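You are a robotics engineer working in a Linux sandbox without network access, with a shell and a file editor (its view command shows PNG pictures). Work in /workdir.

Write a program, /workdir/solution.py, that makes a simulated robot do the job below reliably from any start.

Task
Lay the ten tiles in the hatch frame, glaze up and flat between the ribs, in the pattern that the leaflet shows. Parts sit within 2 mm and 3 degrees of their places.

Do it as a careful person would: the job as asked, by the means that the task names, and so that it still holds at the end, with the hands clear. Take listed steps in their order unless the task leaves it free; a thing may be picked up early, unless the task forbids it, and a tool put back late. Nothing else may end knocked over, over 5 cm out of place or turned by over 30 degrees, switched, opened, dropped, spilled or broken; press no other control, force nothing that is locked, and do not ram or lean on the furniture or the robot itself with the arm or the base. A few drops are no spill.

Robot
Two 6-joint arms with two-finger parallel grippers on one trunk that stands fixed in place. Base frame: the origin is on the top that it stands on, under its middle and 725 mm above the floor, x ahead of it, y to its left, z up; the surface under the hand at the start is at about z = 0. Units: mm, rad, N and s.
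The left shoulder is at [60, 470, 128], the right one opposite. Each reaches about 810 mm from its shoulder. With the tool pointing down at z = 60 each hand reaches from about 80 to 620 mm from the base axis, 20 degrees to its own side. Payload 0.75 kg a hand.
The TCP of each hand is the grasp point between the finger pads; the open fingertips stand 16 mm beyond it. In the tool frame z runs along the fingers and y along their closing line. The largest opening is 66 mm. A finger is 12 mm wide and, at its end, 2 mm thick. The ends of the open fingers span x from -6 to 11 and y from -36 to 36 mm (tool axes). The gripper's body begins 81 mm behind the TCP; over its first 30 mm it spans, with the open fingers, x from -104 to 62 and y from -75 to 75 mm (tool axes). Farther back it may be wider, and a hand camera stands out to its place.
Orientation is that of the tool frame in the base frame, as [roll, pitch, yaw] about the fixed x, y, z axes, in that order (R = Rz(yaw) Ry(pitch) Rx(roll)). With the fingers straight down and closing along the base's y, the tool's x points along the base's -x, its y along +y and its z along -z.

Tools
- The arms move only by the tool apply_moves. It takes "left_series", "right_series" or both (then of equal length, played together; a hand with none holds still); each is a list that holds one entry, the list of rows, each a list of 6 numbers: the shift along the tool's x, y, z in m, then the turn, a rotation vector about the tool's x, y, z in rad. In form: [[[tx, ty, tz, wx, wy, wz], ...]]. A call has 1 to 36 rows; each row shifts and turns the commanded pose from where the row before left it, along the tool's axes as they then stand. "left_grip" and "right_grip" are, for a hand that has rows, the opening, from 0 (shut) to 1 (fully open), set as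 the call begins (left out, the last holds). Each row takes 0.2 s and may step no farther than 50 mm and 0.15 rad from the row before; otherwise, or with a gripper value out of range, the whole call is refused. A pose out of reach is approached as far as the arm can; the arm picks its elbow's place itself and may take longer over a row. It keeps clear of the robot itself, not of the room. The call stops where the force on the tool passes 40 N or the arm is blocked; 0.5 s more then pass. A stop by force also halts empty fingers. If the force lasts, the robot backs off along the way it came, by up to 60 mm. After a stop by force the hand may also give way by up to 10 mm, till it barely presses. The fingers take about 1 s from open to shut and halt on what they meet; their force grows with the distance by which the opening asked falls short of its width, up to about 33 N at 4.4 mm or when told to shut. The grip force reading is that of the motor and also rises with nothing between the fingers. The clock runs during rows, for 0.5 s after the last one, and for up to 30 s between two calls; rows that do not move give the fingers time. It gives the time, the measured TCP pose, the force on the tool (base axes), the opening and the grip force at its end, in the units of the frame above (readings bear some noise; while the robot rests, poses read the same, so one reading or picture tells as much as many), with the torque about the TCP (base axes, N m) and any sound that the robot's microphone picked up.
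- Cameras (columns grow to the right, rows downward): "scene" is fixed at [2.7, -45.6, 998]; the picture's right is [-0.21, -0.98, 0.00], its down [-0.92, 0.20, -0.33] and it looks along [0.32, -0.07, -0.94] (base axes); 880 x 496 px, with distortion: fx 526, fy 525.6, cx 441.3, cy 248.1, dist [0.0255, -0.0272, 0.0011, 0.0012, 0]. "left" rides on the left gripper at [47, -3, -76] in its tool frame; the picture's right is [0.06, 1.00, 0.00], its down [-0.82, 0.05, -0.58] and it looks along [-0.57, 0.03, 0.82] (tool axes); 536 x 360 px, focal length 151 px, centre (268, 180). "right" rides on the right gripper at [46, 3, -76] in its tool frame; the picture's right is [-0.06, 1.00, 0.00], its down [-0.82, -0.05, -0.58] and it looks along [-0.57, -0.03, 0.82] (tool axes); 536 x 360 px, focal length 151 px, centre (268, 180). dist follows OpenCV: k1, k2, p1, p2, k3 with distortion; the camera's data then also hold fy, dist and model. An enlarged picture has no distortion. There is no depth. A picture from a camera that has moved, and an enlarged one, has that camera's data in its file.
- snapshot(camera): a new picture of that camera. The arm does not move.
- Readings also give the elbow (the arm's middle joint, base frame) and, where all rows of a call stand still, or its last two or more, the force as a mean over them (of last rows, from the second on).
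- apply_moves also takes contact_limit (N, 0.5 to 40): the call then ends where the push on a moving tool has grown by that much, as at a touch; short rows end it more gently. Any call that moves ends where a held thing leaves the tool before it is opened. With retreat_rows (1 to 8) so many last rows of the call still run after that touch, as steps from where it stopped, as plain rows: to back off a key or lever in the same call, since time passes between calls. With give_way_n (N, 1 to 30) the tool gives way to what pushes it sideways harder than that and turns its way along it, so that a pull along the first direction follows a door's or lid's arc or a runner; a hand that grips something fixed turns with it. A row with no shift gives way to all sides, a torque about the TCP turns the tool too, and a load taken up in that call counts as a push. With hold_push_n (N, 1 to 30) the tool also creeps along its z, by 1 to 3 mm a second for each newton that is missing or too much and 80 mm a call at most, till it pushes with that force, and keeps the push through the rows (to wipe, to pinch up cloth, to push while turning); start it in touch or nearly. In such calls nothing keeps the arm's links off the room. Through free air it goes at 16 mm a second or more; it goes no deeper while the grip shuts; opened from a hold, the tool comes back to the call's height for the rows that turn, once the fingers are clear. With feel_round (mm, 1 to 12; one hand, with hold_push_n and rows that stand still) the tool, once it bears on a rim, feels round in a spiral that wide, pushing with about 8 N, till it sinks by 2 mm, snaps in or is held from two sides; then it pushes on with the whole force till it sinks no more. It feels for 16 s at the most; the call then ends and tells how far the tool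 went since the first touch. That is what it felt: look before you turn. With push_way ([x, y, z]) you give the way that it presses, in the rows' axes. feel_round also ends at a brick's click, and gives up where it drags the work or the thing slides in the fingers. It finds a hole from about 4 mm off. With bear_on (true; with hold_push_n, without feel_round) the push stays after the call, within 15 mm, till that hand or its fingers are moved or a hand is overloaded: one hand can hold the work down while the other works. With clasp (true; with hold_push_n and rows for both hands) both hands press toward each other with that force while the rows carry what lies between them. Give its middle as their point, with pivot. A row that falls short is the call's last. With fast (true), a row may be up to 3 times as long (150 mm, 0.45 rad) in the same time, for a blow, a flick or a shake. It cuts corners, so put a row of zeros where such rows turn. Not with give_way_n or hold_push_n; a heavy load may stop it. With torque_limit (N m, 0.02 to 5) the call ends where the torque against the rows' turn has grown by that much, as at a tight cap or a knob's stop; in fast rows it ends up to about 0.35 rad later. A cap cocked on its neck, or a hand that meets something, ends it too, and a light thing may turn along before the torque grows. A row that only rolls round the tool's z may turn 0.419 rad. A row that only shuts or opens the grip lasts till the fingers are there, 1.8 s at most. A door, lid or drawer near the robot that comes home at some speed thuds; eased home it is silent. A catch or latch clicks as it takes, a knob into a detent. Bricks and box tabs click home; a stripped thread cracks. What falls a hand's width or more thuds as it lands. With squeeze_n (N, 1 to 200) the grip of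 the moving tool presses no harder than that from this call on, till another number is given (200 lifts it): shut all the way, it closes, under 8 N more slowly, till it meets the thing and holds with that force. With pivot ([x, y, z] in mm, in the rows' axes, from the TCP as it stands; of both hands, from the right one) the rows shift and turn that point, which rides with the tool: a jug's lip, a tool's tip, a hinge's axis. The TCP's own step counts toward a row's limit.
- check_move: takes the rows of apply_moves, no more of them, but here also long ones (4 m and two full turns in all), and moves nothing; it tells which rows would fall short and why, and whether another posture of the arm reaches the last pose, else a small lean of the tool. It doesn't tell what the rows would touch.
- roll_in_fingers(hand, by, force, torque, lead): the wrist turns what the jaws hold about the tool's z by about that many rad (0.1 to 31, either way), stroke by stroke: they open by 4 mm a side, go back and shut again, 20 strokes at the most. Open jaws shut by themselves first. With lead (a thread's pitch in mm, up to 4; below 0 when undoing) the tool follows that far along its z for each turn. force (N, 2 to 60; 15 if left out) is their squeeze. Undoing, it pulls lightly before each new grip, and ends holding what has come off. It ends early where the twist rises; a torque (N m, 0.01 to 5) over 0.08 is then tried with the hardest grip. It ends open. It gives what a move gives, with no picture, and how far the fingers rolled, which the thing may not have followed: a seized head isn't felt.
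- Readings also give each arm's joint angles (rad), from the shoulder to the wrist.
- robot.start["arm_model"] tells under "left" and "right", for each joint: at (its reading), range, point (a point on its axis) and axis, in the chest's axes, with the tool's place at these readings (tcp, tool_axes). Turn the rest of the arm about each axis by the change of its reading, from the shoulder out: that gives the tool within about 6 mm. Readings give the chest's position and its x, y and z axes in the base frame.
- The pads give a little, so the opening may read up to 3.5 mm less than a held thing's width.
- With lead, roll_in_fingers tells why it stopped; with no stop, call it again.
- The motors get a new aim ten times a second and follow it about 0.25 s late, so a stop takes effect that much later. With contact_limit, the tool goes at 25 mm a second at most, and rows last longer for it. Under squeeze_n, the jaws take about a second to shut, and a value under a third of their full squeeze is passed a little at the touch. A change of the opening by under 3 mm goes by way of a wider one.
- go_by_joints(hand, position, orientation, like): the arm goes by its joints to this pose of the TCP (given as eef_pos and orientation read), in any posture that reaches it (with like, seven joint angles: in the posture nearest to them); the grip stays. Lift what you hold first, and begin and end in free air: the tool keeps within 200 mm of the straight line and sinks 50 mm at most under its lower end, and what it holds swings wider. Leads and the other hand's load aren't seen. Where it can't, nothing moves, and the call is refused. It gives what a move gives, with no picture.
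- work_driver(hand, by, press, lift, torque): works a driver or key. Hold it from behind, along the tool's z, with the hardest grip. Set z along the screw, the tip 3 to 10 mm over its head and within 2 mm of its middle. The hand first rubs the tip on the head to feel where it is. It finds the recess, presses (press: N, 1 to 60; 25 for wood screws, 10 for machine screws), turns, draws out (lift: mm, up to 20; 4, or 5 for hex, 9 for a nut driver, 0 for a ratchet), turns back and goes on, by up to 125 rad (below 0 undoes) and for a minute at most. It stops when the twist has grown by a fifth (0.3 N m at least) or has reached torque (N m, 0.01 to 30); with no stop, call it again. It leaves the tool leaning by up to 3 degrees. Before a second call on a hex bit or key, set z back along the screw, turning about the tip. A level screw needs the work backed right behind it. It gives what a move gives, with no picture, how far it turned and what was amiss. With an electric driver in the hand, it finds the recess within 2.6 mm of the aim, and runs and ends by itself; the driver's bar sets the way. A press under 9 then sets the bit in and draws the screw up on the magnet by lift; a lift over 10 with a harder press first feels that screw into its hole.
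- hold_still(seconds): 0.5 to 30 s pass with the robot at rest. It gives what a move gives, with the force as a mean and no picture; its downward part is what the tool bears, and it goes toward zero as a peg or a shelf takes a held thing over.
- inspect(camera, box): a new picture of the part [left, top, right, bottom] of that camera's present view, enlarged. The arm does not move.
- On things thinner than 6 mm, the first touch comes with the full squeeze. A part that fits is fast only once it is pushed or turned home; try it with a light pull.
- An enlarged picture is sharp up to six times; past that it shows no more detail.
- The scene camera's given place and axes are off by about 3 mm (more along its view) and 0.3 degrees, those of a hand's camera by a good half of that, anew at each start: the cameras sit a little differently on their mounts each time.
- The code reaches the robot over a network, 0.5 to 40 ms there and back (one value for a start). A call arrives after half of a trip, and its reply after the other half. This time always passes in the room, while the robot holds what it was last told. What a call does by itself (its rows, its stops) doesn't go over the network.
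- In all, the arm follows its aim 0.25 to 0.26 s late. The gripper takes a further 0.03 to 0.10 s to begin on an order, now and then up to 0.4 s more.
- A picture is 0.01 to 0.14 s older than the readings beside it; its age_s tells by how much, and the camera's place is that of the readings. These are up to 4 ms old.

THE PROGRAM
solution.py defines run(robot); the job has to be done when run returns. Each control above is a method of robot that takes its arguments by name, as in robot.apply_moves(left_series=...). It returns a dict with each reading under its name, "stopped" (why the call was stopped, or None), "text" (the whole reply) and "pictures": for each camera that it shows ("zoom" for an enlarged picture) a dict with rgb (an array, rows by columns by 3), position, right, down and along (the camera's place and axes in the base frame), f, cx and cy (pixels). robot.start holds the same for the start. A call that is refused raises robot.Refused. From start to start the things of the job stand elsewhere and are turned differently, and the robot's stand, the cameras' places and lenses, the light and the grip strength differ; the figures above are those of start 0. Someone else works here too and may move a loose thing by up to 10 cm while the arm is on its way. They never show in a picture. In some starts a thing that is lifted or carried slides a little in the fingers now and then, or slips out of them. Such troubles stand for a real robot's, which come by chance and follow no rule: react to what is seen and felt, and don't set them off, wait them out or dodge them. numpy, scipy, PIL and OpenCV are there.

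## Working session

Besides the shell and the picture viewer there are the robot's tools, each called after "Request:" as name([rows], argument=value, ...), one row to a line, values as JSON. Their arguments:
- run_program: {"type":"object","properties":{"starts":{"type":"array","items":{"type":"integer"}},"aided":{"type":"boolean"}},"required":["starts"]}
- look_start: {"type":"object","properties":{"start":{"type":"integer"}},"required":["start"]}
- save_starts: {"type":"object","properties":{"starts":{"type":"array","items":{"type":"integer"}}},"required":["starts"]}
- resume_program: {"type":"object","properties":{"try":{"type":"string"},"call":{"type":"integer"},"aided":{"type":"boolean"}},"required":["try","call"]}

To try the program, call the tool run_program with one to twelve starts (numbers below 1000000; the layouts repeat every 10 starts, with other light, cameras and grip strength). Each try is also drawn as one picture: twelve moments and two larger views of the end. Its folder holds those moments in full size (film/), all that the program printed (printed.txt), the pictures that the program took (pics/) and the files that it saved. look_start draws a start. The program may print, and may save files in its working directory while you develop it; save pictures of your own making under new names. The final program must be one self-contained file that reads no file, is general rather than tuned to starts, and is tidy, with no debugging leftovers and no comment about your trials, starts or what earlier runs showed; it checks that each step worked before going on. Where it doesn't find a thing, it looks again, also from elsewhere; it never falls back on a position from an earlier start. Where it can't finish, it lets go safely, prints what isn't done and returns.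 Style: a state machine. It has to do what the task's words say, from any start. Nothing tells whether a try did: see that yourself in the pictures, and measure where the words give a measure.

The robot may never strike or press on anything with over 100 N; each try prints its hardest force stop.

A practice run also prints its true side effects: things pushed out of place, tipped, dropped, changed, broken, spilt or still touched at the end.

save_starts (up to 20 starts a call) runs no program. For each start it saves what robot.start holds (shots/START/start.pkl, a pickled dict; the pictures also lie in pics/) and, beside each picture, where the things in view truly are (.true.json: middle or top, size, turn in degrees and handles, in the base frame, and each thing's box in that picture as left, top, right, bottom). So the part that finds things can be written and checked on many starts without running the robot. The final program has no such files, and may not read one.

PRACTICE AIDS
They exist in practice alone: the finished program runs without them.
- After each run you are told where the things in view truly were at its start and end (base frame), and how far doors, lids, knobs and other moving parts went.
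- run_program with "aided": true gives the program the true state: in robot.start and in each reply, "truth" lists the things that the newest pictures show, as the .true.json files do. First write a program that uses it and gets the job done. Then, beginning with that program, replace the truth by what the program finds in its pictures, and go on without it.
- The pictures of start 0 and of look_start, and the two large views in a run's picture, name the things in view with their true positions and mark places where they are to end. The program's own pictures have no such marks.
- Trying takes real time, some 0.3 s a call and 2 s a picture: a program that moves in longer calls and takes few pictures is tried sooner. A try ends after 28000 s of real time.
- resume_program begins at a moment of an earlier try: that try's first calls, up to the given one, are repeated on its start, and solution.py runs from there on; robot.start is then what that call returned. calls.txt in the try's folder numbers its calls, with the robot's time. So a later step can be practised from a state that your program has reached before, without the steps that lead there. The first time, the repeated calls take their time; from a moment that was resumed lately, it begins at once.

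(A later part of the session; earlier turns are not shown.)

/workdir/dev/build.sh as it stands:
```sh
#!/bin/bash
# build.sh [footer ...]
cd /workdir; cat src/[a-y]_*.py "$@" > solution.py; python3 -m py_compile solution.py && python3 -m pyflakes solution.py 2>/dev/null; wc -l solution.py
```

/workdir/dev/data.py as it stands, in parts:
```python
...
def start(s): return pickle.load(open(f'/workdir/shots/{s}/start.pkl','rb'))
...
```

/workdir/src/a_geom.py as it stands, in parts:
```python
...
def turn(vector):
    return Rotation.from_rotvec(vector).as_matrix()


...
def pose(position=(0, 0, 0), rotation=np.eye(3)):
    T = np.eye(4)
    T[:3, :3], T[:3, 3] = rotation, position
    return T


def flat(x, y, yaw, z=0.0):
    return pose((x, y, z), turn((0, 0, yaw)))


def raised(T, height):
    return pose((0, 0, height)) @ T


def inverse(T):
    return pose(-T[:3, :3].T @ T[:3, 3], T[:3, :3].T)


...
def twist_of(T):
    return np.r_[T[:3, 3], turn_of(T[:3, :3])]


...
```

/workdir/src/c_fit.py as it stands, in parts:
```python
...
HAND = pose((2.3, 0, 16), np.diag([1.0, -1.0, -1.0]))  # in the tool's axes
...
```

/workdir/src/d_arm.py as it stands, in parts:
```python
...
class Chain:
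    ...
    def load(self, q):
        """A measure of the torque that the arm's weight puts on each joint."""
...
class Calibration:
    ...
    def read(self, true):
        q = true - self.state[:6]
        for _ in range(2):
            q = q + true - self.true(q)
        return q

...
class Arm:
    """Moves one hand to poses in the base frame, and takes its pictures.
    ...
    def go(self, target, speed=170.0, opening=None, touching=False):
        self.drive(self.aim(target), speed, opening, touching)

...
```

Request:
run_program(starts=[21,25,26,29,33,38], aided=true)

```text
start 21: the program ran to its end; ended at 681 s after 435 calls; force stops 0; side effects: none; picture: runs/011_start21/film.png
truly, at the start (base frame, mm): hatch frame middle [279.0, -131.0, 7.0], turned -94.0 degrees; long tile middle [244.0, -306.0, 5.0], turned -14.0 degrees; long tile middle [521.0, 135.0, 5.0], turned -57.0 degrees; long tile middle [413.0, -519.0, 5.0], turned -69.0 degrees; long tile middle [183.0, 68.0, 5.0], turned -5.0 degrees; square tile middle [320.0, -490.0, 5.0], turned -75.0 degrees; square tile middle [334.0, 123.0, 5.0], turned -95.0 degrees; narrow tile middle [412.0, 84.0, 5.0], turned -52.0 degrees; narrow tile middle [352.0, -360.0, 5.0], turned 25.0 degrees; narrow tile middle [208.0, 192.0, 5.0], turned -1.0 degrees; narrow tile middle [266.0, -559.0, 5.0], turned 33.0 degrees; leaflet middle [623.0, -213.0, 133.0], turned -108.0 degrees
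truly, at the end (base frame, mm): hatch frame middle [279.0, -131.0, 7.0], turned -94.0 degrees; long tile middle [318.0, -186.0, 13.0], turned -94.0 degrees; long tile middle [223.0, -75.0, 13.0], turned -95.0 degrees; long tile middle [303.0, -54.0, 13.0], turned -4.0 degrees; long tile middle [239.0, -206.0, 13.0], turned 176.0 degrees; square tile middle [273.0, -105.0, 13.0], turned -4.0 degrees; square tile middle [268.0, -157.0, 13.0], turned -94.0 degrees; narrow tile middle [218.0, -139.0, 13.0], turned -5.0 degrees; narrow tile middle [311.0, -108.0, 13.0], turned 86.0 degrees; narrow tile middle [216.0, -165.0, 13.0], turned 175.0 degrees; narrow tile middle [338.0, -109.0, 13.0], turned 86.0 degrees
All ten tiles are laid.

start 25: the program ran to its end; ended at 1376 s after 732 calls; force stops 0; side effects: none; picture: runs/011_start25/film.png
truly, at the start (base frame, mm): hatch frame middle [305.0, -189.0, 7.0], turned -94.0 degrees; long tile middle [289.0, -378.0, 5.0], turned -5.0 degrees; long tile middle [423.0, 185.0, 5.0], turned -53.0 degrees; long tile middle [467.0, -527.0, 5.0], turned -90.0 degrees; long tile middle [314.0, 40.0, 5.0], turned 28.0 degrees; square tile middle [214.0, -488.0, 5.0], turned -49.0 degrees; square tile middle [291.0, 139.0, 5.0], turned -83.0 degrees; narrow tile middle [459.0, 70.0, 5.0], turned -105.0 degrees; narrow tile middle [489.0, -358.0, 5.0], turned 26.0 degrees; narrow tile middle [290.0, 257.0, 5.0], turned -26.0 degrees; narrow tile middle [283.0, -560.0, 5.0], turned -8.0 degrees; leaflet middle [659.0, -221.0, 133.0], turned -89.0 degrees
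truly, at the end (base frame, mm): hatch frame middle [307.0, -187.0, 7.0], turned -94.0 degrees; long tile middle [347.0, -242.0, 13.0], turned -94.0 degrees; long tile middle [251.0, -130.0, 13.0], turned -94.0 degrees; long tile middle [268.0, -261.0, 13.0], turned 176.0 degrees; long tile middle [330.0, -110.0, 13.0], turned -4.0 degrees; square tile middle [214.0, -488.0, 5.0], turned -49.0 degrees; square tile middle [297.0, -211.0, 13.0], turned -94.0 degrees; narrow tile middle [247.0, -195.0, 13.0], turned -4.0 degrees; narrow tile middle [244.0, -221.0, 13.0], turned -4.0 degrees; narrow tile middle [339.0, -163.0, 13.0], turned -94.0 degrees; narrow tile middle [365.0, -165.0, 13.0], turned 86.0 degrees
grasp was interrupted: the arm fell short
approach was interrupted: the arm fell short
grasp was interrupted: the arm fell short
approach was interrupted: the arm fell short
approach was interrupted: the arm fell short
approach was interrupted: the arm fell short
approach was interrupted: the arm fell short
approach was interrupted: the arm fell short
grasp was interrupted: the arm fell short
grasp was interrupted: the arm fell short
grasp was interrupted: the arm fell short
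grasp was interrupted: the arm fell short
grasp was interrupted: the arm fell short
Not done: no tile was seen seated for blue at (-26, 0)

start 26: the program ran to its end; ended at 702 s after 420 calls; force stops 0; side effects: none; picture: runs/011_start26/film.png
truly, at the start (base frame, mm): hatch frame middle [329.0, 67.0, 7.0], turned -102.0 degrees; long tile middle [284.0, -122.0, 5.0], turned 7.0 degrees; long tile middle [487.0, 330.0, 5.0], turned -74.0 degrees; long tile middle [505.0, -148.0, 5.0], turned -89.0 degrees; long tile middle [137.0, 249.0, 5.0], turned 30.0 degrees; square tile middle [350.0, -223.0, 5.0], turned -84.0 degrees; square tile middle [358.0, 400.0, 5.0], turned -106.0 degrees; narrow tile middle [372.0, 258.0, 5.0], turned -110.0 degrees; narrow tile middle [415.0, -133.0, 5.0], turned -3.0 degrees; narrow tile middle [302.0, 488.0, 5.0], turned 25.0 degrees; narrow tile middle [447.0, -315.0, 5.0], turned -16.0 degrees; leaflet middle [678.0, 19.0, 133.0], turned -88.0 degrees
truly, at the end (base frame, mm): hatch frame middle [330.0, 66.0, 7.0], turned -102.0 degrees; long tile middle [361.0, 7.0, 13.0], turned -102.0 degrees; long tile middle [282.0, 129.0, 13.0], turned 78.0 degrees; long tile middle [280.0, -2.0, 13.0], turned -12.0 degrees; long tile middle [363.0, 138.0, 13.0], turned 168.0 degrees; square tile middle [327.0, 94.0, 13.0], turned -103.0 degrees; square tile middle [316.0, 43.0, 13.0], turned 168.0 degrees; narrow tile middle [390.0, 80.0, 13.0], turned -102.0 degrees; narrow tile middle [262.0, 41.0, 13.0], turned -12.0 degrees; narrow tile middle [365.0, 86.0, 13.0], turned 78.0 degrees; narrow tile middle [268.0, 67.0, 13.0], turned -12.0 degrees
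All ten tiles are laid.

start 29: the program ran to its end; ended at 803 s after 500 calls; force stops 0; side effects: none; picture: runs/011_start29/film.png
truly, at the start (base frame, mm): hatch frame middle [335.0, -118.0, 7.0], turned -92.0 degrees; long tile middle [395.0, -291.0, 5.0], turned -2.0 degrees; long tile middle [454.0, 200.0, 5.0], turned -91.0 degrees; long tile middle [394.0, -533.0, 5.0], turned -81.0 degrees; long tile middle [153.0, 52.0, 5.0], turned -13.0 degrees; square tile middle [269.0, -408.0, 5.0], turned -87.0 degrees; square tile middle [177.0, 177.0, 5.0], turned -114.0 degrees; narrow tile middle [318.0, 129.0, 5.0], turned -119.0 degrees; narrow tile middle [421.0, -375.0, 5.0], turned -23.0 degrees; narrow tile middle [354.0, 196.0, 5.0], turned 36.0 degrees; narrow tile middle [296.0, -597.0, 5.0], turned -4.0 degrees; leaflet middle [614.0, -256.0, 133.0], turned -105.0 degrees
truly, at the end (base frame, mm): hatch frame middle [335.0, -117.0, 7.0], turned -92.0 degrees; long tile middle [377.0, -170.0, 13.0], turned -92.0 degrees; long tile middle [276.0, -63.0, 13.0], turned -92.0 degrees; long tile middle [355.0, -39.0, 13.0], turned -2.0 degrees; long tile middle [298.0, -194.0, 13.0], turned 178.0 degrees; square tile middle [328.0, -91.0, 13.0], turned -2.0 degrees; square tile middle [326.0, -142.0, 13.0], turned 178.0 degrees; narrow tile middle [274.0, -127.0, 13.0], turned 178.0 degrees; narrow tile middle [366.0, -92.0, 13.0], turned -92.0 degrees; narrow tile middle [273.0, -154.0, 13.0], turned 179.0 degrees; narrow tile middle [392.0, -93.0, 13.0], turned 88.0 degrees; leaflet middle [614.0, -256.0, 133.0], turned -105.0 degrees
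All ten tiles are laid.

start 33: the program ran to its end; ended at 847 s after 516 calls; force stops 1, the hardest at 45 N; side effects: none; picture: runs/011_start33/film.png
truly, at the start (base frame, mm): hatch frame middle [289.0, -176.0, 7.0], turned -110.0 degrees; long tile middle [193.0, -386.0, 5.0], turned 12.0 degrees; long tile middle [473.0, 170.0, 5.0], turned -91.0 degrees; long tile middle [409.0, -482.0, 5.0], turned -116.0 degrees; long tile middle [175.0, 59.0, 5.0], turned 7.0 degrees; square tile middle [297.0, -396.0, 5.0], turned -54.0 degrees; square tile middle [383.0, 164.0, 5.0], turned -82.0 degrees; narrow tile middle [351.0, 34.0, 5.0], turned -53.0 degrees; narrow tile middle [472.0, -252.0, 5.0], turned -10.0 degrees; narrow tile middle [388.0, 274.0, 5.0], turned -24.0 degrees; narrow tile middle [373.0, -588.0, 5.0], turned 11.0 degrees; leaflet middle [660.0, -281.0, 133.0], turned -83.0 degrees
truly, at the end (base frame, mm): hatch frame middle [288.0, -177.0, 7.0], turned -110.0 degrees; long tile middle [311.0, -241.0, 13.0], turned -110.0 degrees; long tile middle [249.0, -108.0, 13.0], turned -110.0 degrees; long tile middle [229.0, -238.0, 13.0], turned -20.0 degrees; long tile middle [331.0, -110.0, 13.0], turned -20.0 degrees; square tile middle [288.0, -151.0, 13.0], turned -20.0 degrees; square tile middle [271.0, -199.0, 13.0], turned -20.0 degrees; narrow tile middle [227.0, -168.0, 13.0], turned -20.0 degrees; narrow tile middle [218.0, -193.0, 13.0], turned -20.0 degrees; narrow tile middle [325.0, -164.0, 13.0], turned -110.0 degrees; narrow tile middle [350.0, -173.0, 13.0], turned 70.0 degrees; leaflet middle [660.0, -281.0, 133.0], turned -83.0 degrees
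rub_in was interrupted: stopped in row 11 (right hand): the force on the tool passed its limit at 45 N (the readings are from after the stop); the commanded pose is now the measured one
All ten tiles are laid.

start 38: the program ran to its end; ended at 1454 s after 977 calls; force stops 0; side effects: none; picture: runs/011_start38/film.png
truly, at the start (base frame, mm): hatch frame middle [351.0, -144.0, 7.0], turned -98.0 degrees; long tile middle [162.0, -330.0, 5.0], turned -2.0 degrees; long tile middle [525.0, 144.0, 5.0], turned -101.0 degrees; long tile middle [488.0, -403.0, 5.0], turned -92.0 degrees; long tile middle [272.0, 32.0, 5.0], turned -1.0 degrees; square tile middle [266.0, -433.0, 5.0], turned -110.0 degrees; square tile middle [422.0, 185.0, 5.0], turned -119.0 degrees; narrow tile middle [460.0, 21.0, 5.0], turned -77.0 degrees; narrow tile middle [402.0, -398.0, 5.0], turned -27.0 degrees; narrow tile middle [281.0, 201.0, 5.0], turned 14.0 degrees; narrow tile middle [370.0, -515.0, 5.0], turned 25.0 degrees; leaflet middle [641.0, -235.0, 133.0], turned -92.0 degrees
truly, at the end (base frame, mm): hatch frame middle [351.0, -143.0, 7.0], turned -98.0 degrees; long tile middle [162.0, -330.0, 5.0], turned -2.0 degrees; long tile middle [388.0, -200.0, 13.0], turned -98.0 degrees; long tile middle [307.0, -216.0, 13.0], turned -8.0 degrees; long tile middle [379.0, -68.0, 13.0], turned -7.0 degrees; square tile middle [346.0, -116.0, 13.0], turned -8.0 degrees; square tile middle [340.0, -167.0, 13.0], turned -98.0 degrees; narrow tile middle [290.0, -148.0, 13.0], turned -8.0 degrees; narrow tile middle [384.0, -121.0, 13.0], turned -98.0 degrees; narrow tile middle [286.0, -174.0, 13.0], turned 173.0 degrees; narrow tile middle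 [410.0, -125.0, 13.0], turned 83.0 degrees
grasp was interrupted: the arm fell short
grasp was interrupted: the arm fell short
grasp was interrupted: the arm fell short
grasp was interrupted: the arm fell short
grasp was interrupted: the arm fell short
grasp was interrupted: the arm fell short
Not done: no tile was seen seated for teal at (-52, -52)
```

```bash
cd /workdir/dev; python3 story.py 011_start21 011_start25 011_start26 011_start29 011_start33 011_start38
```

```text
== 011_start21 survey@0
11 34s yellow(26,0): Al g down Ar g c lay(3) [0.7/-0.3]
53 94s blue(-26,0): Ar g c lay(3) [0.3/0.2]
79 126s black(-26,65): Ar49 g c lay(2) [0.5/0.4]
100 155s red(-26,39): Ar49 g c lay(2) [0.5/0.5]
122 189s red(39,-52): Al49 g down Ar23 g c lay(2) [0.5/0.6]
165 260s black(13,-52): Al49 g down Ar49 g c lay(3) [0.4/1.7?] rub [0.5/1.5]
215 338s teal(52,52): Ar g c lay(5) [0.6/0.0]
246 380s teal(-52,-52): Al g c lay(4) [0.4/0.1]
278 442s cream(-78,26): Ar g c lay(3) [0.3/0.0]
302 472s cream(78,-26): Ar g c lay(2) [0.3/0.2]
323 510s review@323 yelr [0.5/0.1] blur [0.2/0.1] blar [1.6/1.8?] rub [n1 1.1/2.3?] redr [0.7/0.2] redr [0.5/0.5] blar [n1 1.2/5.5?] tear [0.7/-0.2] tear [0.3/0.0] crer [n1 0.3/0.6?] crer [0.4/0.7]
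397 610s black(-26,65): Ar23(3) rub blocked@403 [0.8/1.3]
411 635s black(13,-52): Ar49(3) rub [0.4/1.6]
423 656s cream(-78,26): Ar(3) rub [1.0/-0.2]
434 676s review@434
 435 682 real 1074 cpu 91
== 011_start25 survey@0
11 34s yellow(26,0): Al g down Ar g c lay(4) [0.1/-0.2]
51 91s blue(-26,0): Ar g blocked@57 blocked@60 blocked@63 blocked@66 Ar g recover@72 survey@74 Ar g blocked@94 blocked@97 blocked@100 blocked@103 Ar g blocked@110 blocked@113 blocked@116 blocked@119 Ar recover@120 survey@122 Ar g blocked@146 blocked@149 blocked@152 blocked@155 Ar g blocked@162 blocked@165 blocked@168 blocked@171 Ar g recover@175 survey@177 Ar recover@193 survey@195 Ar recover@211 survey@213 Ar recover@229 survey@231 Ar recover@247 survey@249
263 608s black(-26,65): Ar49 g c lay(4) [0.6/0.4]
295 656s red(-26,39): Al23 g down Ar49 g c lay(2) [0.5/-0.1]
336 713s red(39,-52): Ar49 g c lay(3) [0.2/0.2]
360 750s black(13,-52): Al23 g down Ar49 g c lay(2) [1.3/2.0?] rub [0.6/2.0?] rub [0.4/1.9]
417 840s teal(52,52): Ar g c lay(3) [0.7/4.3?] rub [0.8/0.9]
452 892s teal(-52,-52): Al g down Ar g c lay(4) [0.8/0.4]
497 954s cream(-78,26): Ar g c lay(2) [0.6/-0.3]
518 983s cream(78,-26): Ar g c lay(2) [n1 1.0/0.8?] Ar(3) rub [0.7/-0.1]
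553 1053s review@553 yelr [0.6/-0.0] blar [0.6/1.2] redr [1.3/0.5] redr [0.6/0.4] blar [2.1/2.8?] rub [n1 1.0/2.8?] tear [1.2/0.3] tear [n1 0.8/0.0?] crer [n1 2.4/3.6?] crer [0.9/1.0]
622 1154s blue(-26,0): Ar recover@623 survey@625 Ar g recover@631 survey@633 Ar g recover@639 survey@641 Ar g recover@647 survey@649 Ar g recover@655 survey@657 Ar g recover@663 survey@665
668 1248s black(13,-52): Ar49 Ar49 Ar49 g blocked@682 Ar23(3) rub [0.8/1.7]
695 1301s teal(-52,-52): Ar Ar(3) g blocked@705 Ar(3) rub [1.7/0.5]
719 1349s cream(-78,26): Ar(3) rub [0.5/0.3]
731 1371s review@731
 732 1376 real 1982 cpu 151
== 011_start26 survey@0
10 29s yellow(26,0): Al g c lay(4) [0.3/-0.2]
40 72s blue(-26,0): Ar g down Al g c lay(3) [0.6/-0.2]
85 137s black(-26,65): Al23 g c lay(3) [0.3/0.4]
110 167s red(-26,39): Al49 g c lay(3) [0.3/0.6]
141 212s red(39,-52): Ar23 g c lay(2) [0.4/0.3]
165 245s black(13,-52): Ar49 g c lay(2) [n1 0.3/3.2?] Al49(3) rub [0.7/1.9?] rub [0.8/1.4]
211 337s teal(52,52): Ar g c lay set_back@228 c lay(4) [0.7/0.1]
253 417s teal(-52,-52): Al g c lay(4) [n1 0.2/1.4?] Al(3) rub [1.0/-0.6]
294 484s cream(-78,26): Al g c lay(3) [0.6/0.5]
326 530s cream(78,-26): Ar g c lay(3) [0.5/-0.0]
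352 564s review@352 yell [0.3/0.0] blul [0.3/-0.3] blal [1.0/1.5] redl [0.8/0.5] redl [0.8/0.1] blal [1.4/1.4] tear [0.3/0.5] teal [0.8/0.3] crel [0.7/0.2] crer [0.3/0.3]
419 696s review@419
 420 702 real 1059 cpu 85
== 011_start29 survey@0
23 83s yellow(26,0): Al g down Ar g c lay(3) [1.0/1.0?] rub [0.6/1.2]
72 158s blue(-26,0): Ar g c lay(4) [0.5/0.4]
97 190s black(-26,65): Ar23 g c lay(2) [1.0/0.9]
118 220s red(-26,39): Ar49 g c lay(4) [0.4/0.5]
147 261s red(39,-52): Al49 g down Ar23 g c lay(4) [0.7/0.9]
197 340s black(13,-52): Al49 g down Ar49 g c lay(3) [0.7/1.5?] rub [1.4/2.3?] rub [0.9/1.9]
260 435s teal(52,52): Ar g c lay(4) [0.5/1.0?] rub [0.4/-0.2]
300 501s teal(-52,-52): Al g down Ar g c lay(3) [1.3/0.4]
346 568s cream(-78,26): Ar g c lay(4) [0.9/1.1?] rub [1.1/1.3]
383 624s cream(78,-26): Ar g c lay(4) [0.2/0.3]
415 672s review@415 yelr [0.8/-0.1] blur [0.3/-0.2] blar [0.9/1.1] redr [1.3/0.3] redr [0.9/1.4] blar [n1 2.3/5.2?] tear [0.6/-0.1] tear [1.2/0.8] crer [0.8/-0.1] crer [0.3/0.1]
479 761s black(13,-52): Ar49(3) rub [0.6/2.5?] rub [0.7/1.9]
499 798s review@499
 500 803 real 1231 cpu 98
== 011_start33 survey@0
23 83s yellow(26,0): Al g Al seek_tile@30 Al g down Ar g c lay(3) [0.4/0.0]
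75 170s blue(-26,0): Ar g c lay(3) [0.1/-0.1]
102 202s black(-26,65): Ar49 g c lay(3) [0.5/-0.1]
126 240s red(-26,39): Al49 g down Ar49 g c lay(3) [0.4/0.5]
168 303s red(39,-52): Ar23 g c lay(3) [2.5/3.9 RIDE4/22?] rub [0.6/0.3]
205 356s black(13,-52): Ar49 g c lay(4) [0.6/2.5?] rub [0.7/1.3]
248 413s teal(52,52): Ar g c lay(4) [2.3/5.3 RIDE2/22?] rub [1.5/1.7?] rub STOP@287:45 N recover@287 survey@290 tear [1.0/0.2]
310 522s teal(-52,-52): Al g down Ar g c lay(4) [n1 0.9/0.7?] Ar(3) rub [n1 1.3/0.7?] Ar(3) rub [1.1/0.4]
377 635s cream(-78,26): Ar g c lay(2) [n1 2.5/1.1?] Ar(3) rub [1.3/-0.3]
409 685s cream(78,-26): Ar g c lay(3) [n1 1.0/0.0?] Ar(3) rub [0.6/0.3]
446 749s review@446 yelr [0.6/0.2] blur [0.6/-0.1] blar [0.4/1.0] redr [0.6/0.3] redr [0.6/0.3] blar [0.5/3.1?] rub [0.8/1.3] tear [1.1/0.1] tear [1.2/0.5] crer [0.7/0.3] crer [0.5/0.3]
515 843s review@515
 516 847 real 1293 cpu 101
== 011_start38 survey@0
23 82s yellow(26,0): Al g down Ar g c lay(3) [0.6/-0.1]
77 155s blue(-26,0): Ar g c lay(5) [0.4/0.0]
113 202s black(-26,65): Ar23 g c lay(3) [0.8/1.2?] rub [0.8/1.5]
150 252s red(-26,39): Ar49 g c lay(4) [0.7/0.2]
183 301s red(39,-52): Al49 g down Ar23 g c lay(2) [0.6/0.2]
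230 378s black(13,-52): Al23 g down Ar49 g c lay(4) [0.7/1.4?] rub [1.1/1.8?] rub [0.9/1.4]
309 489s teal(52,52): Ar g blocked@315 blocked@318 blocked@321 blocked@324 Ar g blocked@331 blocked@334 blocked@337 blocked@340 Ar g blocked@347 blocked@350 blocked@353 blocked@356 Ar g blocked@363 blocked@366 blocked@369 blocked@372 Ar g blocked@379 blocked@382 blocked@385 blocked@388 Ar g blocked@395 blocked@398 blocked@401 blocked@404 Ar g blocked@411 blocked@414 blocked@417 blocked@420 Ar g blocked@428 blocked@431 blocked@434 blocked@437 Ar g blocked@445 blocked@448 blocked@451 blocked@454 Ar g blocked@462 blocked@465 blocked@468 blocked@471 Al g blocked@485 Al g down
514 804s teal(-52,-52): Ar g blocked@520 blocked@523 blocked@526 blocked@529 Ar g blocked@536 blocked@539 blocked@542 blocked@545 Ar g blocked@552 blocked@555 blocked@558 blocked@561 Ar g blocked@568 blocked@571 blocked@574 blocked@577 Al g down Al g down Al g down Al g down Al g down Al g down Al g down Al g down
723 1089s cream(-78,26): Ar g blocked@729 blocked@732 blocked@735 recover@738 survey@740 Ar g c lay blocked@759(3) set_back@760 c lay(3) [0.4/0.2]
777 1159s cream(78,-26): Ar g c lay(2) [0.3/0.3]
806 1196s review@806 yelr [0.7/-0.1] blur [0.2/-0.1] blar [1.0/1.5] redr [0.8/0.2] redr [0.4/1.0] blar [0.5/1.4] crer [0.2/0.4] crer [0.3/0.3]
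863 1266s teal(52,52): Al g down Ar g c lay(3) [1.3/0.6]
903 1337s teal(-52,-52): Ar g blocked@909 blocked@912 blocked@915 recover@918 survey@920 Ar g blocked@929 blocked@932 blocked@935 blocked@938 Ar g recover@945 survey@947 Ar g recover@954 survey@956 Ar g recover@963 survey@965 Ar g recover@972 survey@974
977 1454s review@977
 977 1454 real 2151 cpu 105
```

```bash
cd /workdir/runs; awk '$1>=51 && $1<=76' 011_start25/log.txt | cut -c1-230; echo; awk '$1>=309 && $1<=326' 011_start38/log.txt | cut -c1-230; python3 -c "
import pickle;s=pickle.load(open('/workdir/shots/0/start.pkl','rb'));print(s['arm_model']['right'])"
```

```text
  51    91    TRUE yellow tilt 0 z [8.0, 18.0] at [0.6 0.3] rubs 0 -> choose SEATED
  51    91 CHOOSE 
  51    91 APPROACH Slot(colour='blue', x=-26, y=0, yaw=0) right [ 215.2 -485.8    0. ] r=156 direct=True width 49 grip [0. 0. 5. 0. 0. 0.]
  52    96       drive r [-113.3 -259.4    3.1] miss [ 2.2 -1.   0.7] at [ 231.7 -503.5   49.1] gap 66.0
  53    96     tile 113/117 moved [-1.   0.4 -1.3 -0.1  0.1  2.5]
  53    96 GRASP 
  54    98   TEXT right hand out of reach, approached as far as the arm can: row 3 (row 3: the arm would meet the robot's body; short by 12.0 mm and 0.0 rad)
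  54    98       drive r [-21.6  12.7 -31.4] miss [ 9.7 -6.9 14.4] at [ 221.7 -497.7   33.1] gap 66.0
  55    98     tile 116/118 moved [-0.7  0.  -0.   0.1 -0.1 -0. ]
  56    99   TEXT right hand out of reach, approached as far as the arm can: row 3 (row 3: the arm would meet the robot's body; short by 4.0 mm and 0.0 rad)
  56    99       drive r [ -9.8   6.2 -14.1] miss [ 8.2 -5.5 14.8] at [ 220.2 -497.2   33.9] gap 66.0
  57   100   TEXT right hand out of reach, approached as far as the arm can: row 3 (row 3: the arm would meet the robot's body; short by 4.0 mm and 0.0 rad)
  57   100       drive r [ -8.2   5.6 -14.8] miss [ 6.5 -5.3 15.7] at [ 218.4 -497.    34.8] gap 66.0
  57   100      BLOCKED [ -9.    6.6 -14.4  -0.1  -0.   -0.7] -> [ -5.7   5.9 -16.1   0.   -0.7  -0.6]
  58   100     tile 98/98 moved [ 0.3 -0.2  0.2  0.1 -0.  -0. ]
  59   102   TEXT right hand out of reach, approached as far as the arm can: row 3 (row 3: the arm would meet the robot's body; short by 4.0 mm and 0.0 rad)
  59   102       drive r [ -6.6   5.8 -15.4] miss [ 5.7 -6.3 16.9] at [ 217.5 -497.6   36.3] gap 66.0
  60   103   TEXT right hand out of reach, approached as far as the arm can: row 3 (row 3: the arm would meet the robot's body; short by 4.0 mm and 0.0 rad)
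  60   103       drive r [ -5.8   6.3 -16.8] miss [ 4.5 -5.5 18.5] at [ 216.1 -496.8   38.1] gap 66.0
  60   103      BLOCKED [ -5.7   6.3 -15.9  -0.   -0.7  -0.6] -> [ -3.4   6.1 -19.2  -0.4  -1.5  -1.1]
  61   103     tile 95/96 moved [0.2 0.1 0.  0.  0.  0.1]
  62   104   TEXT right hand out of reach, approached as far as the arm can: row 3 (row 3: the arm would meet the robot's body; short by 4.0 mm and 0.0 rad)
  62   104       drive r [ -7.5   6.2 -18.4] miss [ 5.7 -7.6 22. ] at [ 214.2 -498.3   41.8] gap 66.0
  63   105   TEXT right hand out of reach, approached as far as the arm can: row 4 (row 4: the arm would meet the robot's body; short by 5.0 mm and 0.0 rad)
  63   105       drive r [-12.1   8.7 -21.6] miss [ 6.5 -9.1 27.2] at [ 208.5 -499.    47.5] gap 66.0
  63   105      BLOCKED [ -3.6   6.2 -19.2  -0.5  -1.5  -1. ] -> [  4.    8.4 -28.6  -1.   -4.9  -1.6]
  64   105     tile 102/102 moved [-0.1 -0.1 -0.1 -0.  -0.1  0.1]
  65   107   TEXT right hand out of reach, approached as far as the arm can: row 4 (row 4: the arm would meet the robot's body; short by 6.0 mm and 0.0 rad)
  65   107       drive r [-15.9  11.1 -24.5] miss [ 10.8 -12.6  34.7] at [ 203.3 -500.9   57.8] gap 66.0
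  66   109       drive r [-14.4  13.9 -25. ] miss [  9.7 -12.   34.9] at [ 198.5 -499.2   67.8] gap 66.0
  66   109      BLOCKED [  4.2   8.4 -28.7  -0.9  -4.8  -1.6] -> [ 14.1   8.6 -49.   -2.6 -10.9  -2.4]
  66   109 CHOOSE 
  66   109 APPROACH Slot(colour='blue', x=-26, y=0, yaw=0) right [ 212.6 -490.6   -0.2] r=154 direct=True width 49 grip [ 0.  0.  5.  0.  0. 90.]
  67   113       drive r [ 29.4  22.3 -20. ] miss [ 11.1 -10.5  34.7] at [ 240.  -487.5   82.2] gap 66.0
  68   113     tile 91/92 moved [-0.1 -0.1 -1.  -0.1  0.1  3. ]
  68   113 GRASP 
  69   116       drive r [-27.7  -2.1 -64. ] miss [  9.8 -12.4  35.1] at [ 222.1 -501.5   53.8] gap 66.0
  70   116     tile 81/81 moved [-0.5 -0.5  0.6 -0.3 -0.1 -0.1]
  71   118       drive r [-13.7  12.7 -22.2] miss [ 11.3 -13.2  35.2] at [ 219.5 -502.3   66.9] gap 66.0
  72   120 RECOVER 
  74   122 SURVEY 
  75   125       drive r [ 80.9 -15.8 139.4] miss [-1.5  2.2  2. ] at [ 298.6 -514.8  222. ] gap 66.0
  76   126       drive l [ 0.2 -0.1  0.2] miss [ 1.9 -0.4  0.6] at [301.9 516.7 220.6] gap 63.2

 309   489    TRUE black tilt 0 z [8.0, 18.0] at [0.7 0.5] rubs 2 -> choose SEATED
 309   489 CHOOSE 
 309   489 APPROACH Slot(colour='teal', x=52, y=52, yaw=0) right [ 164.1 -330.8    0. ] r=174 direct=True width 49 grip [0. 0. 5. 0. 0. 0.]
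 310   492       drive r [-177.7 -157.7    2.5] miss [1.6 2.2 1.6] at [ 173.7 -328.8   49.3] gap 66.1
 311   492     tile 92/92 moved [-2.   0.5 -0.7 -0.1  0.7 -1.4]
 311   492 GRASP 
 312   494   TEXT right hand out of reach, approached as far as the arm can: row 2 (row 2: the arm would meet the robot's body; short by 10.0 mm and 0.0 rad)
 312   494       drive r [ -5.1  -1.7 -31. ] miss [ 0.7  1.2 17.3] at [ 169.4 -328.6   36. ] gap 66.1
 313   494     tile 96/96 moved [-0.3  0.2  0.1  0.   0.2  0. ]
 314   494   TEXT right hand out of reach, approached as far as the arm can: row 2 (row 2: the arm would meet the robot's body; short by 8.0 mm and 0.0 rad)
 314   494       drive r [ -0.9  -1.9 -16.8] miss [-5.5 -5.9 17.3] at [ 163.1 -336.6   36. ] gap 66.1
 315   495   TEXT right hand out of reach, approached as far as the arm can: row 1 (row 1: the arm would meet the robot's body; short by 13.0 mm and 0.052 rad)
 315   495       drive r [  1.7   1.1 -16.7] miss [-1.6 -0.9 16.8] at [ 163.2 -336.4   36.1] gap 66.1
 315   495      BLOCKED [ -0.3  -1.4 -17.1   0.1  -0.4   0.6] -> [  5.9   6.4 -17.2   2.2  -1.8   0.2]
 316   495     tile 92/92 moved [ 0.1 -0.2 -0.2  0.  -0.1 -0.1]
 317   496   TEXT right hand out of reach, approached as far as the arm can: row 1 (row 1: the arm would meet the robot's body; short by 8.0 mm and 0.035 rad)
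 317   496       drive r [  1.5   1.  -17. ] miss [-1.4 -0.9 17.2] at [ 163.2 -336.3   36.3] gap 66.1
 318   497   TEXT right hand out of reach, approached as far as the arm can: row 1 (row 1: the arm would meet the robot's body; short by 7.0 mm and 0.035 rad)
 318   497       drive r [  1.3   0.7 -17.1] miss [-1.6 -0.9 17.3] at [ 162.9 -336.5   36.5] gap 66.1
 318   497      BLOCKED [  5.8   6.6 -17.4   2.2  -1.8   0.1] -> [  6.    6.7 -17.8   2.3  -1.9   0. ]
 319   497     tile 92/92 moved [ 0.  -0.  -0.1 -0.  -0.   0. ]
 320   498   TEXT right hand out of reach, approached as far as the arm can: row 1 (row 1: the arm would meet the robot's body; short by 8.0 mm and 0.035 rad)
 320   498       drive r [  1.1   0.4 -17.3] miss [-1.7 -0.9 18. ] at [ 162.3 -337.    37.1] gap 66.1
 321   498   TEXT right hand out of reach, approached as far as the arm can: row 1 (row 1: the arm would meet the robot's body; short by 10.0 mm and 0.035 rad)
 321   498       drive r [  1.1   0.1 -17.9] miss [-1.   0.  18.1] at [ 162.4 -336.9   37.3] gap 66.1
 321   498      BLOCKED [  6.    6.8 -17.9   2.3  -1.9   0.1] -> [  6.5   7.2 -18.8   2.3  -1.9   0.1]
 322   498     tile 91/91 moved [ 0.1 -0.1 -0.  -0.  -0.  -0. ]
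 323   499   TEXT right hand out of reach, approached as far as the arm can: row 2 (row 2: the arm would meet the robot's body; short by 8.0 mm and 0.0 rad)
 323   499       drive r [  0.7  -0.  -18.2] miss [-4.  -4.  24.8] at [ 159.2 -341.    43.7] gap 66.1
 324   500   TEXT right hand out of reach, approached as far as the arm can: row 1 (row 1: the arm would meet the robot's body; short by 19.0 mm and 0.07 rad)
 324   500       drive r [ -3.6  -5.6 -22.7] miss [ 3.8  5.9 22.9] at [ 159.4 -340.8   43.9] gap 66.1
 324   500      BLOCKED [  6.4   7.3 -18.8   2.3  -1.9   0.1] -> [  9.3  11.2 -25.3   3.7  -3.    0.4]
 324   500 CHOOSE 
 324   500 APPROACH Slot(colour='teal', x=52, y=52, yaw=0) right [ 168.8 -329.7   -0.4] r=178 direct=True width 49 grip [  0.   0.   5.   0.   0. 180.]
 326   509       drive r [ 1.9 10.8  2.5] miss [ 4.2  9.3 25.4] at [ 164.8 -320.1   73. ] gap 66.1
{'at': [0.23318, -0.17925, 0.0, 1.58162, -0.00209, 1.74725, 0.23161], 'range': [[-3.05433, 3.05433], [-1.81514, 1.22173], [0.0, 0.0], [0.03491, 3.10669], [-3.05433, 3.05433], [-1.8326, 2.19911], [-3.05433, 3.05433]], 'point': [[60.0, -470.0, -48.0], [60.0, -470.0, 0.0], [60.0, -470.0, 0.0], [65.0, -468.8, 305.8], [256.8, -423.3, 339.4], [352.7, -400.5, 356.1], [352.0, -400.9, 251.4]], 'axis': [[0.0, 0.0, 1.0], [-0.2311, 0.9729, 0.0], [0.0, 0.0, 0.0], [-0.2311, 0.9729, 0.0], [0.9592, 0.2278, 0.1675], [-0.2307, 0.973, -0.002], [-0.0075, -0.0039, -1.0]], 'slides': [False, False, False, False, False, False, False], 'tcp': [351.3, -401.2, 156.4], 'tool_axes': [[-1.0, -0.0004, 0.0067], [-0.0004, 1.0, -0.0039], [-0.0067, -0.0039, -1.0]]}
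```

View /workdir/runs/011_start25/film.png

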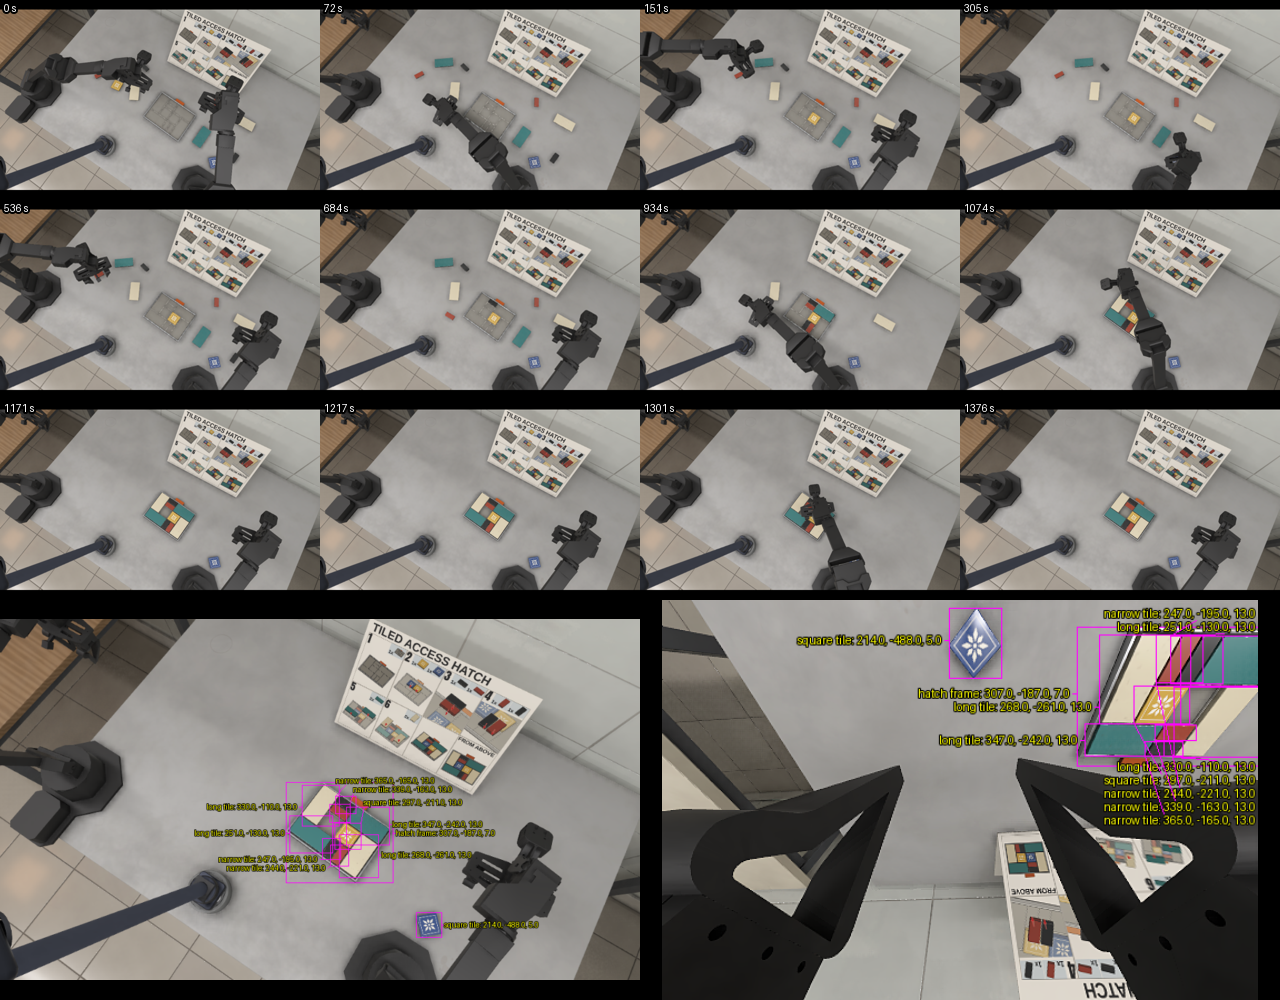

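```bash
cd /workdir/runs; grep -h "TEXT" 0*/log.txt | sed 's/^ *[0-9]* *[0-9]* *//; s/[0-9.]\+/N/g' | sort | uniq -c | sort -rn | head -20; grep -c "meet the robot" 0*/log.txt; sed -n 50,58p 011_start25/calls.txt | cut -c1-300; ls 011_start25
```

```text
     73 TEXT right hand out of reach, approached as far as the arm can: row N (row N: the arm would meet the robot's body; short by N mm and N rad)
      2 TEXT right hand out of reach, approached as far as the arm can: row N (row N: the arm is stretched; short by N mm and N rad)
009_start2/log.txt:0
009_start7/log.txt:0
010_start10/log.txt:0
010_start11/log.txt:0
010_start14/log.txt:0
010_start16/log.txt:0
011_start21/log.txt:0
011_start25/log.txt:38
011_start26/log.txt:0
011_start29/log.txt:0
011_start33/log.txt:0
011_start38/log.txt:35
50 91.2 s inspect
51 91.4 s snapshot
52 96.5 s apply_moves
53 96.5 s inspect
54 97.9 s apply_moves
55 97.9 s inspect
56 99.1 s apply_moves
57 100.2 s apply_moves
58 100.2 s inspect
calls.txt
film
film.png
log.pkl
log.txt
pics
printed.txt
solution.py
```

```bash
cd /workdir && cat > dev/exp_map.py <<'EOF'

import pickle
def run(robot):
    arm=Arm(robot,'right'); out=[]
    def row(A,B):
        s=twist_of(inverse(A@inverse(HAND))@B@inverse(HAND)); return [*map(float,s[:3]/1000),*map(float,s[3:])]
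    def probe(tag,target):
        top=raised(target,110)
        try:
            r=robot.check_move(right_series=[[row(arm.command,top),row(top,raised(target,-10))]]); r={k:v for k,v in r.items() if k!='pictures'}
        except robot.Refused as e: r={'text':'REFUSED '+str(e)}
        out.append((tag,target,r))
        if len(out)<4: print(tag,r)
    for b in (0,50,-40):
        B=np.radians(b); home=flat(60+260*np.cos(B),-470+260*np.sin(B),B+np.pi,110); arm.go(home); print('q',arm.q)
        for r in (130,150,170,190,210,230):
            for y in (0,45,90,135,165,-45,-90,-135):
                for lean in (0,.15,.3):
                    if b and (y%90 or lean==.15): continue
                    R=turn(lean*np.array([-np.sin(B),np.cos(B),0]))@turn((0,0,B+np.pi+np.radians(y)))
                    probe(('base',b,r,y,lean),pose((60+r*np.cos(B),-470+r*np.sin(B),0),R))
    arm.go(flat(230,-100,np.pi+1.1,110))
    for x,yy in ((90,0),(120,0),(150,0),(180,0),(120,-70),(90,-100),(120,70),(150,70)):
        for y in (0,45,90,135,-45,-90,-135): probe(('post',x,yy,y),flat(x,yy,np.pi+1.4+np.radians(y)))
    pickle.dump(out,open('map.pkl','wb'))
EOF
dev/build.sh dev/exp_map.py
```

```text
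1753 solution.py
```

Request:
run_program(starts=[25], aided=true)

```text
start 25: the program crashed; ended at 15 s after 220 calls; force stops 1, the hardest at 42 N; side effects: none; picture: runs/012_start25/film.png
truly, at the start (base frame, mm): hatch frame middle [305.0, -189.0, 7.0], turned -94.0 degrees; long tile middle [289.0, -378.0, 5.0], turned -5.0 degrees; long tile middle [423.0, 185.0, 5.0], turned -53.0 degrees; long tile middle [467.0, -527.0, 5.0], turned -90.0 degrees; long tile middle [314.0, 40.0, 5.0], turned 28.0 degrees; square tile middle [214.0, -488.0, 5.0], turned -49.0 degrees; square tile middle [291.0, 139.0, 5.0], turned -83.0 degrees; narrow tile middle [459.0, 70.0, 5.0], turned -105.0 degrees; narrow tile middle [489.0, -358.0, 5.0], turned 26.0 degrees; narrow tile middle [290.0, 257.0, 5.0], turned -26.0 degrees; narrow tile middle [283.0, -560.0, 5.0], turned -8.0 degrees; leaflet middle [659.0, -221.0, 133.0], turned -89.0 degrees
truly, at the end (base frame, mm): hatch frame middle [305.0, -189.0, 7.0], turned -94.0 degrees; long tile middle [289.0, -378.0, 5.0], turned -5.0 degrees; long tile middle [423.0, 185.0, 5.0], turned -53.0 degrees; long tile middle [467.0, -527.0, 5.0], turned -90.0 degrees; long tile middle [314.0, 40.0, 5.0], turned 28.0 degrees; square tile middle [214.0, -488.0, 5.0], turned -49.0 degrees; square tile middle [291.0, 139.0, 5.0], turned -83.0 degrees; narrow tile middle [459.0, 70.0, 5.0], turned -105.0 degrees; narrow tile middle [489.0, -358.0, 5.0], turned 26.0 degrees; narrow tile middle [290.0, 257.0, 5.0], turned -26.0 degrees; narrow tile middle [283.0, -560.0, 5.0], turned -8.0 degrees; leaflet middle [659.0, -221.0, 133.0], turned -89.0 degrees
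.0, 5.0], 'size': [101.0, 49.0, 10.0], 'yaw': -90.0, 'tilt': 0, 'foot_top_z': [0.0, 10.0]}, {'name': 'long tile', 'centre': [314.0, 40.0, 5.0], 'size': [101.0, 49.0, 10.0], 'yaw': 28.0, 'tilt': 0, 'foot_top_z': [0.0, 10.0]}, {'name': 'square tile', 'centre': [214.0, -488.0, 5.0], 'size': [49.0, 49.0, 10.0], 'yaw': -49.0, 'tilt': 0, 'foot_top_z': [0.0, 10.0]}, {'name': 'square tile', 'centre': [291.0, 139.0, 5.0], 'size': [49.0, 49.0, 10.0], 'yaw': -83.0, 'tilt': 0, 'foot_top_z': [0.0, 10.0]}, {'name': 'narrow tile', 'centre': [459.0, 70.0, 5.0], 'size': [49.0, 23.0, 10.0], 'yaw': -105.0, 'tilt': 0, 'foot_top_z': [0.0, 10.0]}, {'name': 'narrow tile', 'centre': [489.0, -358.0, 5.0], 'size': [49.0, 23.0, 10.0], 'yaw': 26.0, 'tilt': 0, 'foot_top_z': [0.0, 10.0]}, {'name': 'narrow tile', 'centre': [290.0, 257.0, 5.0], 'size': [49.0, 23.0, 10.0], 'yaw': -26.0, 'tilt': 0, 'foot_top_z': [0.0, 10.0]}, {'name': 'narrow tile', 'centre': [283.0, -560.0, 5.0], 'size': [49.0, 23.0, 10.0], 'yaw': -8.0, 'tilt': 0, 'foot_top_z': [0.0, 10.0]}, {'name': 'leaflet', 'centre': [659.0, -221.0, 133.0], 'size': [420.0, 193.0, 265.0], 'yaw': -89.0, 'tilt': 0, 'foot_top_z': [0.0, 265.0]}]}
q [ 0.86709358 -0.24573631  2.20070947  0.00914223  1.20333533 -0.00460655]
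q [-6.93094252e-01 -2.68274259e-01  2.19024018e+00 -1.80371606e-03
  1.20832995e+00  3.32177908e-03]
Traceback (most recent call last):
  File "solution.py", line 1750, in run
    arm.go(flat(230,-100,np.pi+1.1,110))
    ~~~~~~^^^^^^^^^^^^^^^^^^^^^^^^^^^^^^
  File "solution.py", line 933, in go
    self.drive(self.aim(target), speed, opening, touching)
    ~~~~~~~~~~^^^^^^^^^^^^^^^^^^^^^^^^^^^^^^^^^^^^^^^^^^^^
  File "solution.py", line 920, in drive
    self.play(self.way_to(q, speed) + [self.chain.forward(self.friction.command(q))[0]], opening)
    ~~~~~~~~~^^^^^^^^^^^^^^^^^^^^^^^^^^^^^^^^^^^^^^^^^^^^^^^^^^^^^^^^^^^^^^^^^^^^^^^^^^^^^^^^^^^^
  File "solution.py", line 889, in play
    self.halt(reply["stopped"])
    ~~~~~~~~~^^^^^^^^^^^^^^^^^^
  File "solution.py", line 895, in halt
    raise Halted(reason)
<run_path>.Halted: stopped in row 19 (right hand): the force on the tool passed its limit at 42 N (the readings are from after the stop) (hand on the other arm); the commanded pose is now the measured one
```

```bash
cd /workdir && python3 - <<'EOF'
import re
s=open('runs/012_start25/printed.txt').read()
print(re.sub(r"'truth': \[.*?\]\}\]","",s)[:2500])
s=open('dev/exp_map.py').read()
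s=s.replace("arm=Arm(robot,'right'); out=[]","arm=Arm(robot,'right'); out=[]; Arm(robot,'left').go(flat(300,520,np.pi,220))").replace("if k!='pictures'","if k not in('pictures','truth')").replace("        if len(out)<4: print(tag,r)\n","        pickle.dump(out,open('map.pkl','wb'))\n")
open('dev/exp_map.py','w').write(s)
EOF
dev/build.sh dev/exp_map.py
```

```text
q [-1.15012330e-03 -2.64437655e-01  2.18845350e+00 -3.85608565e-03
  1.20926058e+00 -4.19222148e-03]
('base', 0, 130, 0, 0) {'stopped': None, 'text': "right hand would fall short: row 2 (row 2: the arm would meet the robot's body; short by 44.0 mm and 0.0 rad; no clear posture reaches the last pose from here; it does with the tool turned by [0.0, 0.262, 0.0] rad about the base axes)", 'right hand would fall short': "row 2 (row 2: the arm would meet the robot's body; short by 44.0 mm and 0.0 rad; no clear posture reaches the last pose from here; it does with the tool turned by [0.0, 0.262, 0.0] rad about the base axes)", }
('base', 0, 130, 0, 0.15) {'stopped': None, 'text': "right hand would fall short: row 2 (row 2: the arm would meet the robot's body; short by 6.0 mm and 0.0 rad; no clear posture reaches the last pose from here; it does with the tool turned by [-0.175, 0.192, 0.035] rad about the base axes)", 'right hand would fall short': "row 2 (row 2: the arm would meet the robot's body; short by 6.0 mm and 0.0 rad; no clear posture reaches the last pose from here; it does with the tool turned by [-0.175, 0.192, 0.035] rad about the base axes)", }
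('base', 0, 130, 0, 0.3) {'stopped': None, 'text': 'every row is in reach', 'every row is in reach': '', }
q [ 0.86709358 -0.24573631  2.20070947  0.00914223  1.20333533 -0.00460655]
q [-6.93094252e-01 -2.68274259e-01  2.19024018e+00 -1.80371606e-03
  1.20832995e+00  3.32177908e-03]
Traceback (most recent call last):
  File "solution.py", line 1750, in run
    arm.go(flat(230,-100,np.pi+1.1,110))
    ~~~~~~^^^^^^^^^^^^^^^^^^^^^^^^^^^^^^
  File "solution.py", line 933, in go
    self.drive(self.aim(target), speed, opening, touching)
    ~~~~~~~~~~^^^^^^^^^^^^^^^^^^^^^^^^^^^^^^^^^^^^^^^^^^^^
  File "solution.py", line 920, in drive
    self.play(self.way_to(q, speed) + [self.chain.forward(self.friction.command(q))[0]], opening)
    ~~~~~~~~~^^^^^^^^^^^^^^^^^^^^^^^^^^^^^^^^^^^^^^^^^^^^^^^^^^^^^^^^^^^^^^^^^^^^^^^^^^^^^^^^^^^^
  File "solution.py", line 889, in play
    self.halt(reply["stopped"])
    ~~~~~~~~~^^^^^^^^^^^^^^^^^^
  File "solution.py", line 895, in halt
    raise Halted(reason)
<run_path>.Halted: stopped in row 19 (right hand): the force on the tool passed its limit at 42 N (the reading
1753 solution.py
```

Request:
run_program(starts=[25], aided=true)

```text
start 25: the program ran to its end; ended at 22 s after 277 calls; force stops 0; side effects: none; picture: runs/013_start25/film.png
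truly, at the start (base frame, mm): hatch frame middle [305.0, -189.0, 7.0], turned -94.0 degrees; long tile middle [289.0, -378.0, 5.0], turned -5.0 degrees; long tile middle [423.0, 185.0, 5.0], turned -53.0 degrees; long tile middle [467.0, -527.0, 5.0], turned -90.0 degrees; long tile middle [314.0, 40.0, 5.0], turned 28.0 degrees; square tile middle [214.0, -488.0, 5.0], turned -49.0 degrees; square tile middle [291.0, 139.0, 5.0], turned -83.0 degrees; narrow tile middle [459.0, 70.0, 5.0], turned -105.0 degrees; narrow tile middle [489.0, -358.0, 5.0], turned 26.0 degrees; narrow tile middle [290.0, 257.0, 5.0], turned -26.0 degrees; narrow tile middle [283.0, -560.0, 5.0], turned -8.0 degrees; leaflet middle [659.0, -221.0, 133.0], turned -89.0 degrees
truly, at the end (base frame, mm): hatch frame middle [305.0, -189.0, 7.0], turned -94.0 degrees; long tile middle [289.0, -378.0, 5.0], turned -5.0 degrees; long tile middle [423.0, 185.0, 5.0], turned -53.0 degrees; long tile middle [467.0, -527.0, 5.0], turned -90.0 degrees; long tile middle [314.0, 40.0, 5.0], turned 28.0 degrees; square tile middle [214.0, -488.0, 5.0], turned -49.0 degrees; square tile middle [291.0, 139.0, 5.0], turned -83.0 degrees; narrow tile middle [459.0, 70.0, 5.0], turned -105.0 degrees; narrow tile middle [489.0, -358.0, 5.0], turned 26.0 degrees; narrow tile middle [290.0, 257.0, 5.0], turned -26.0 degrees; narrow tile middle [283.0, -560.0, 5.0], turned -8.0 degrees; leaflet middle [659.0, -221.0, 133.0], turned -89.0 degrees
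q [ 1.53017648e-03 -2.66641297e-01  2.18803028e+00 -4.94248755e-03
  1.20889516e+00 -1.12640662e-03]
q [ 0.86394532 -0.25095776  2.20382531  0.0112669   1.20346115 -0.00651745]
q [-6.95705901e-01 -2.61610318e-01  2.18760942e+00 -1.77317194e-03
  1.20629250e+00  7.02544953e-04]
```

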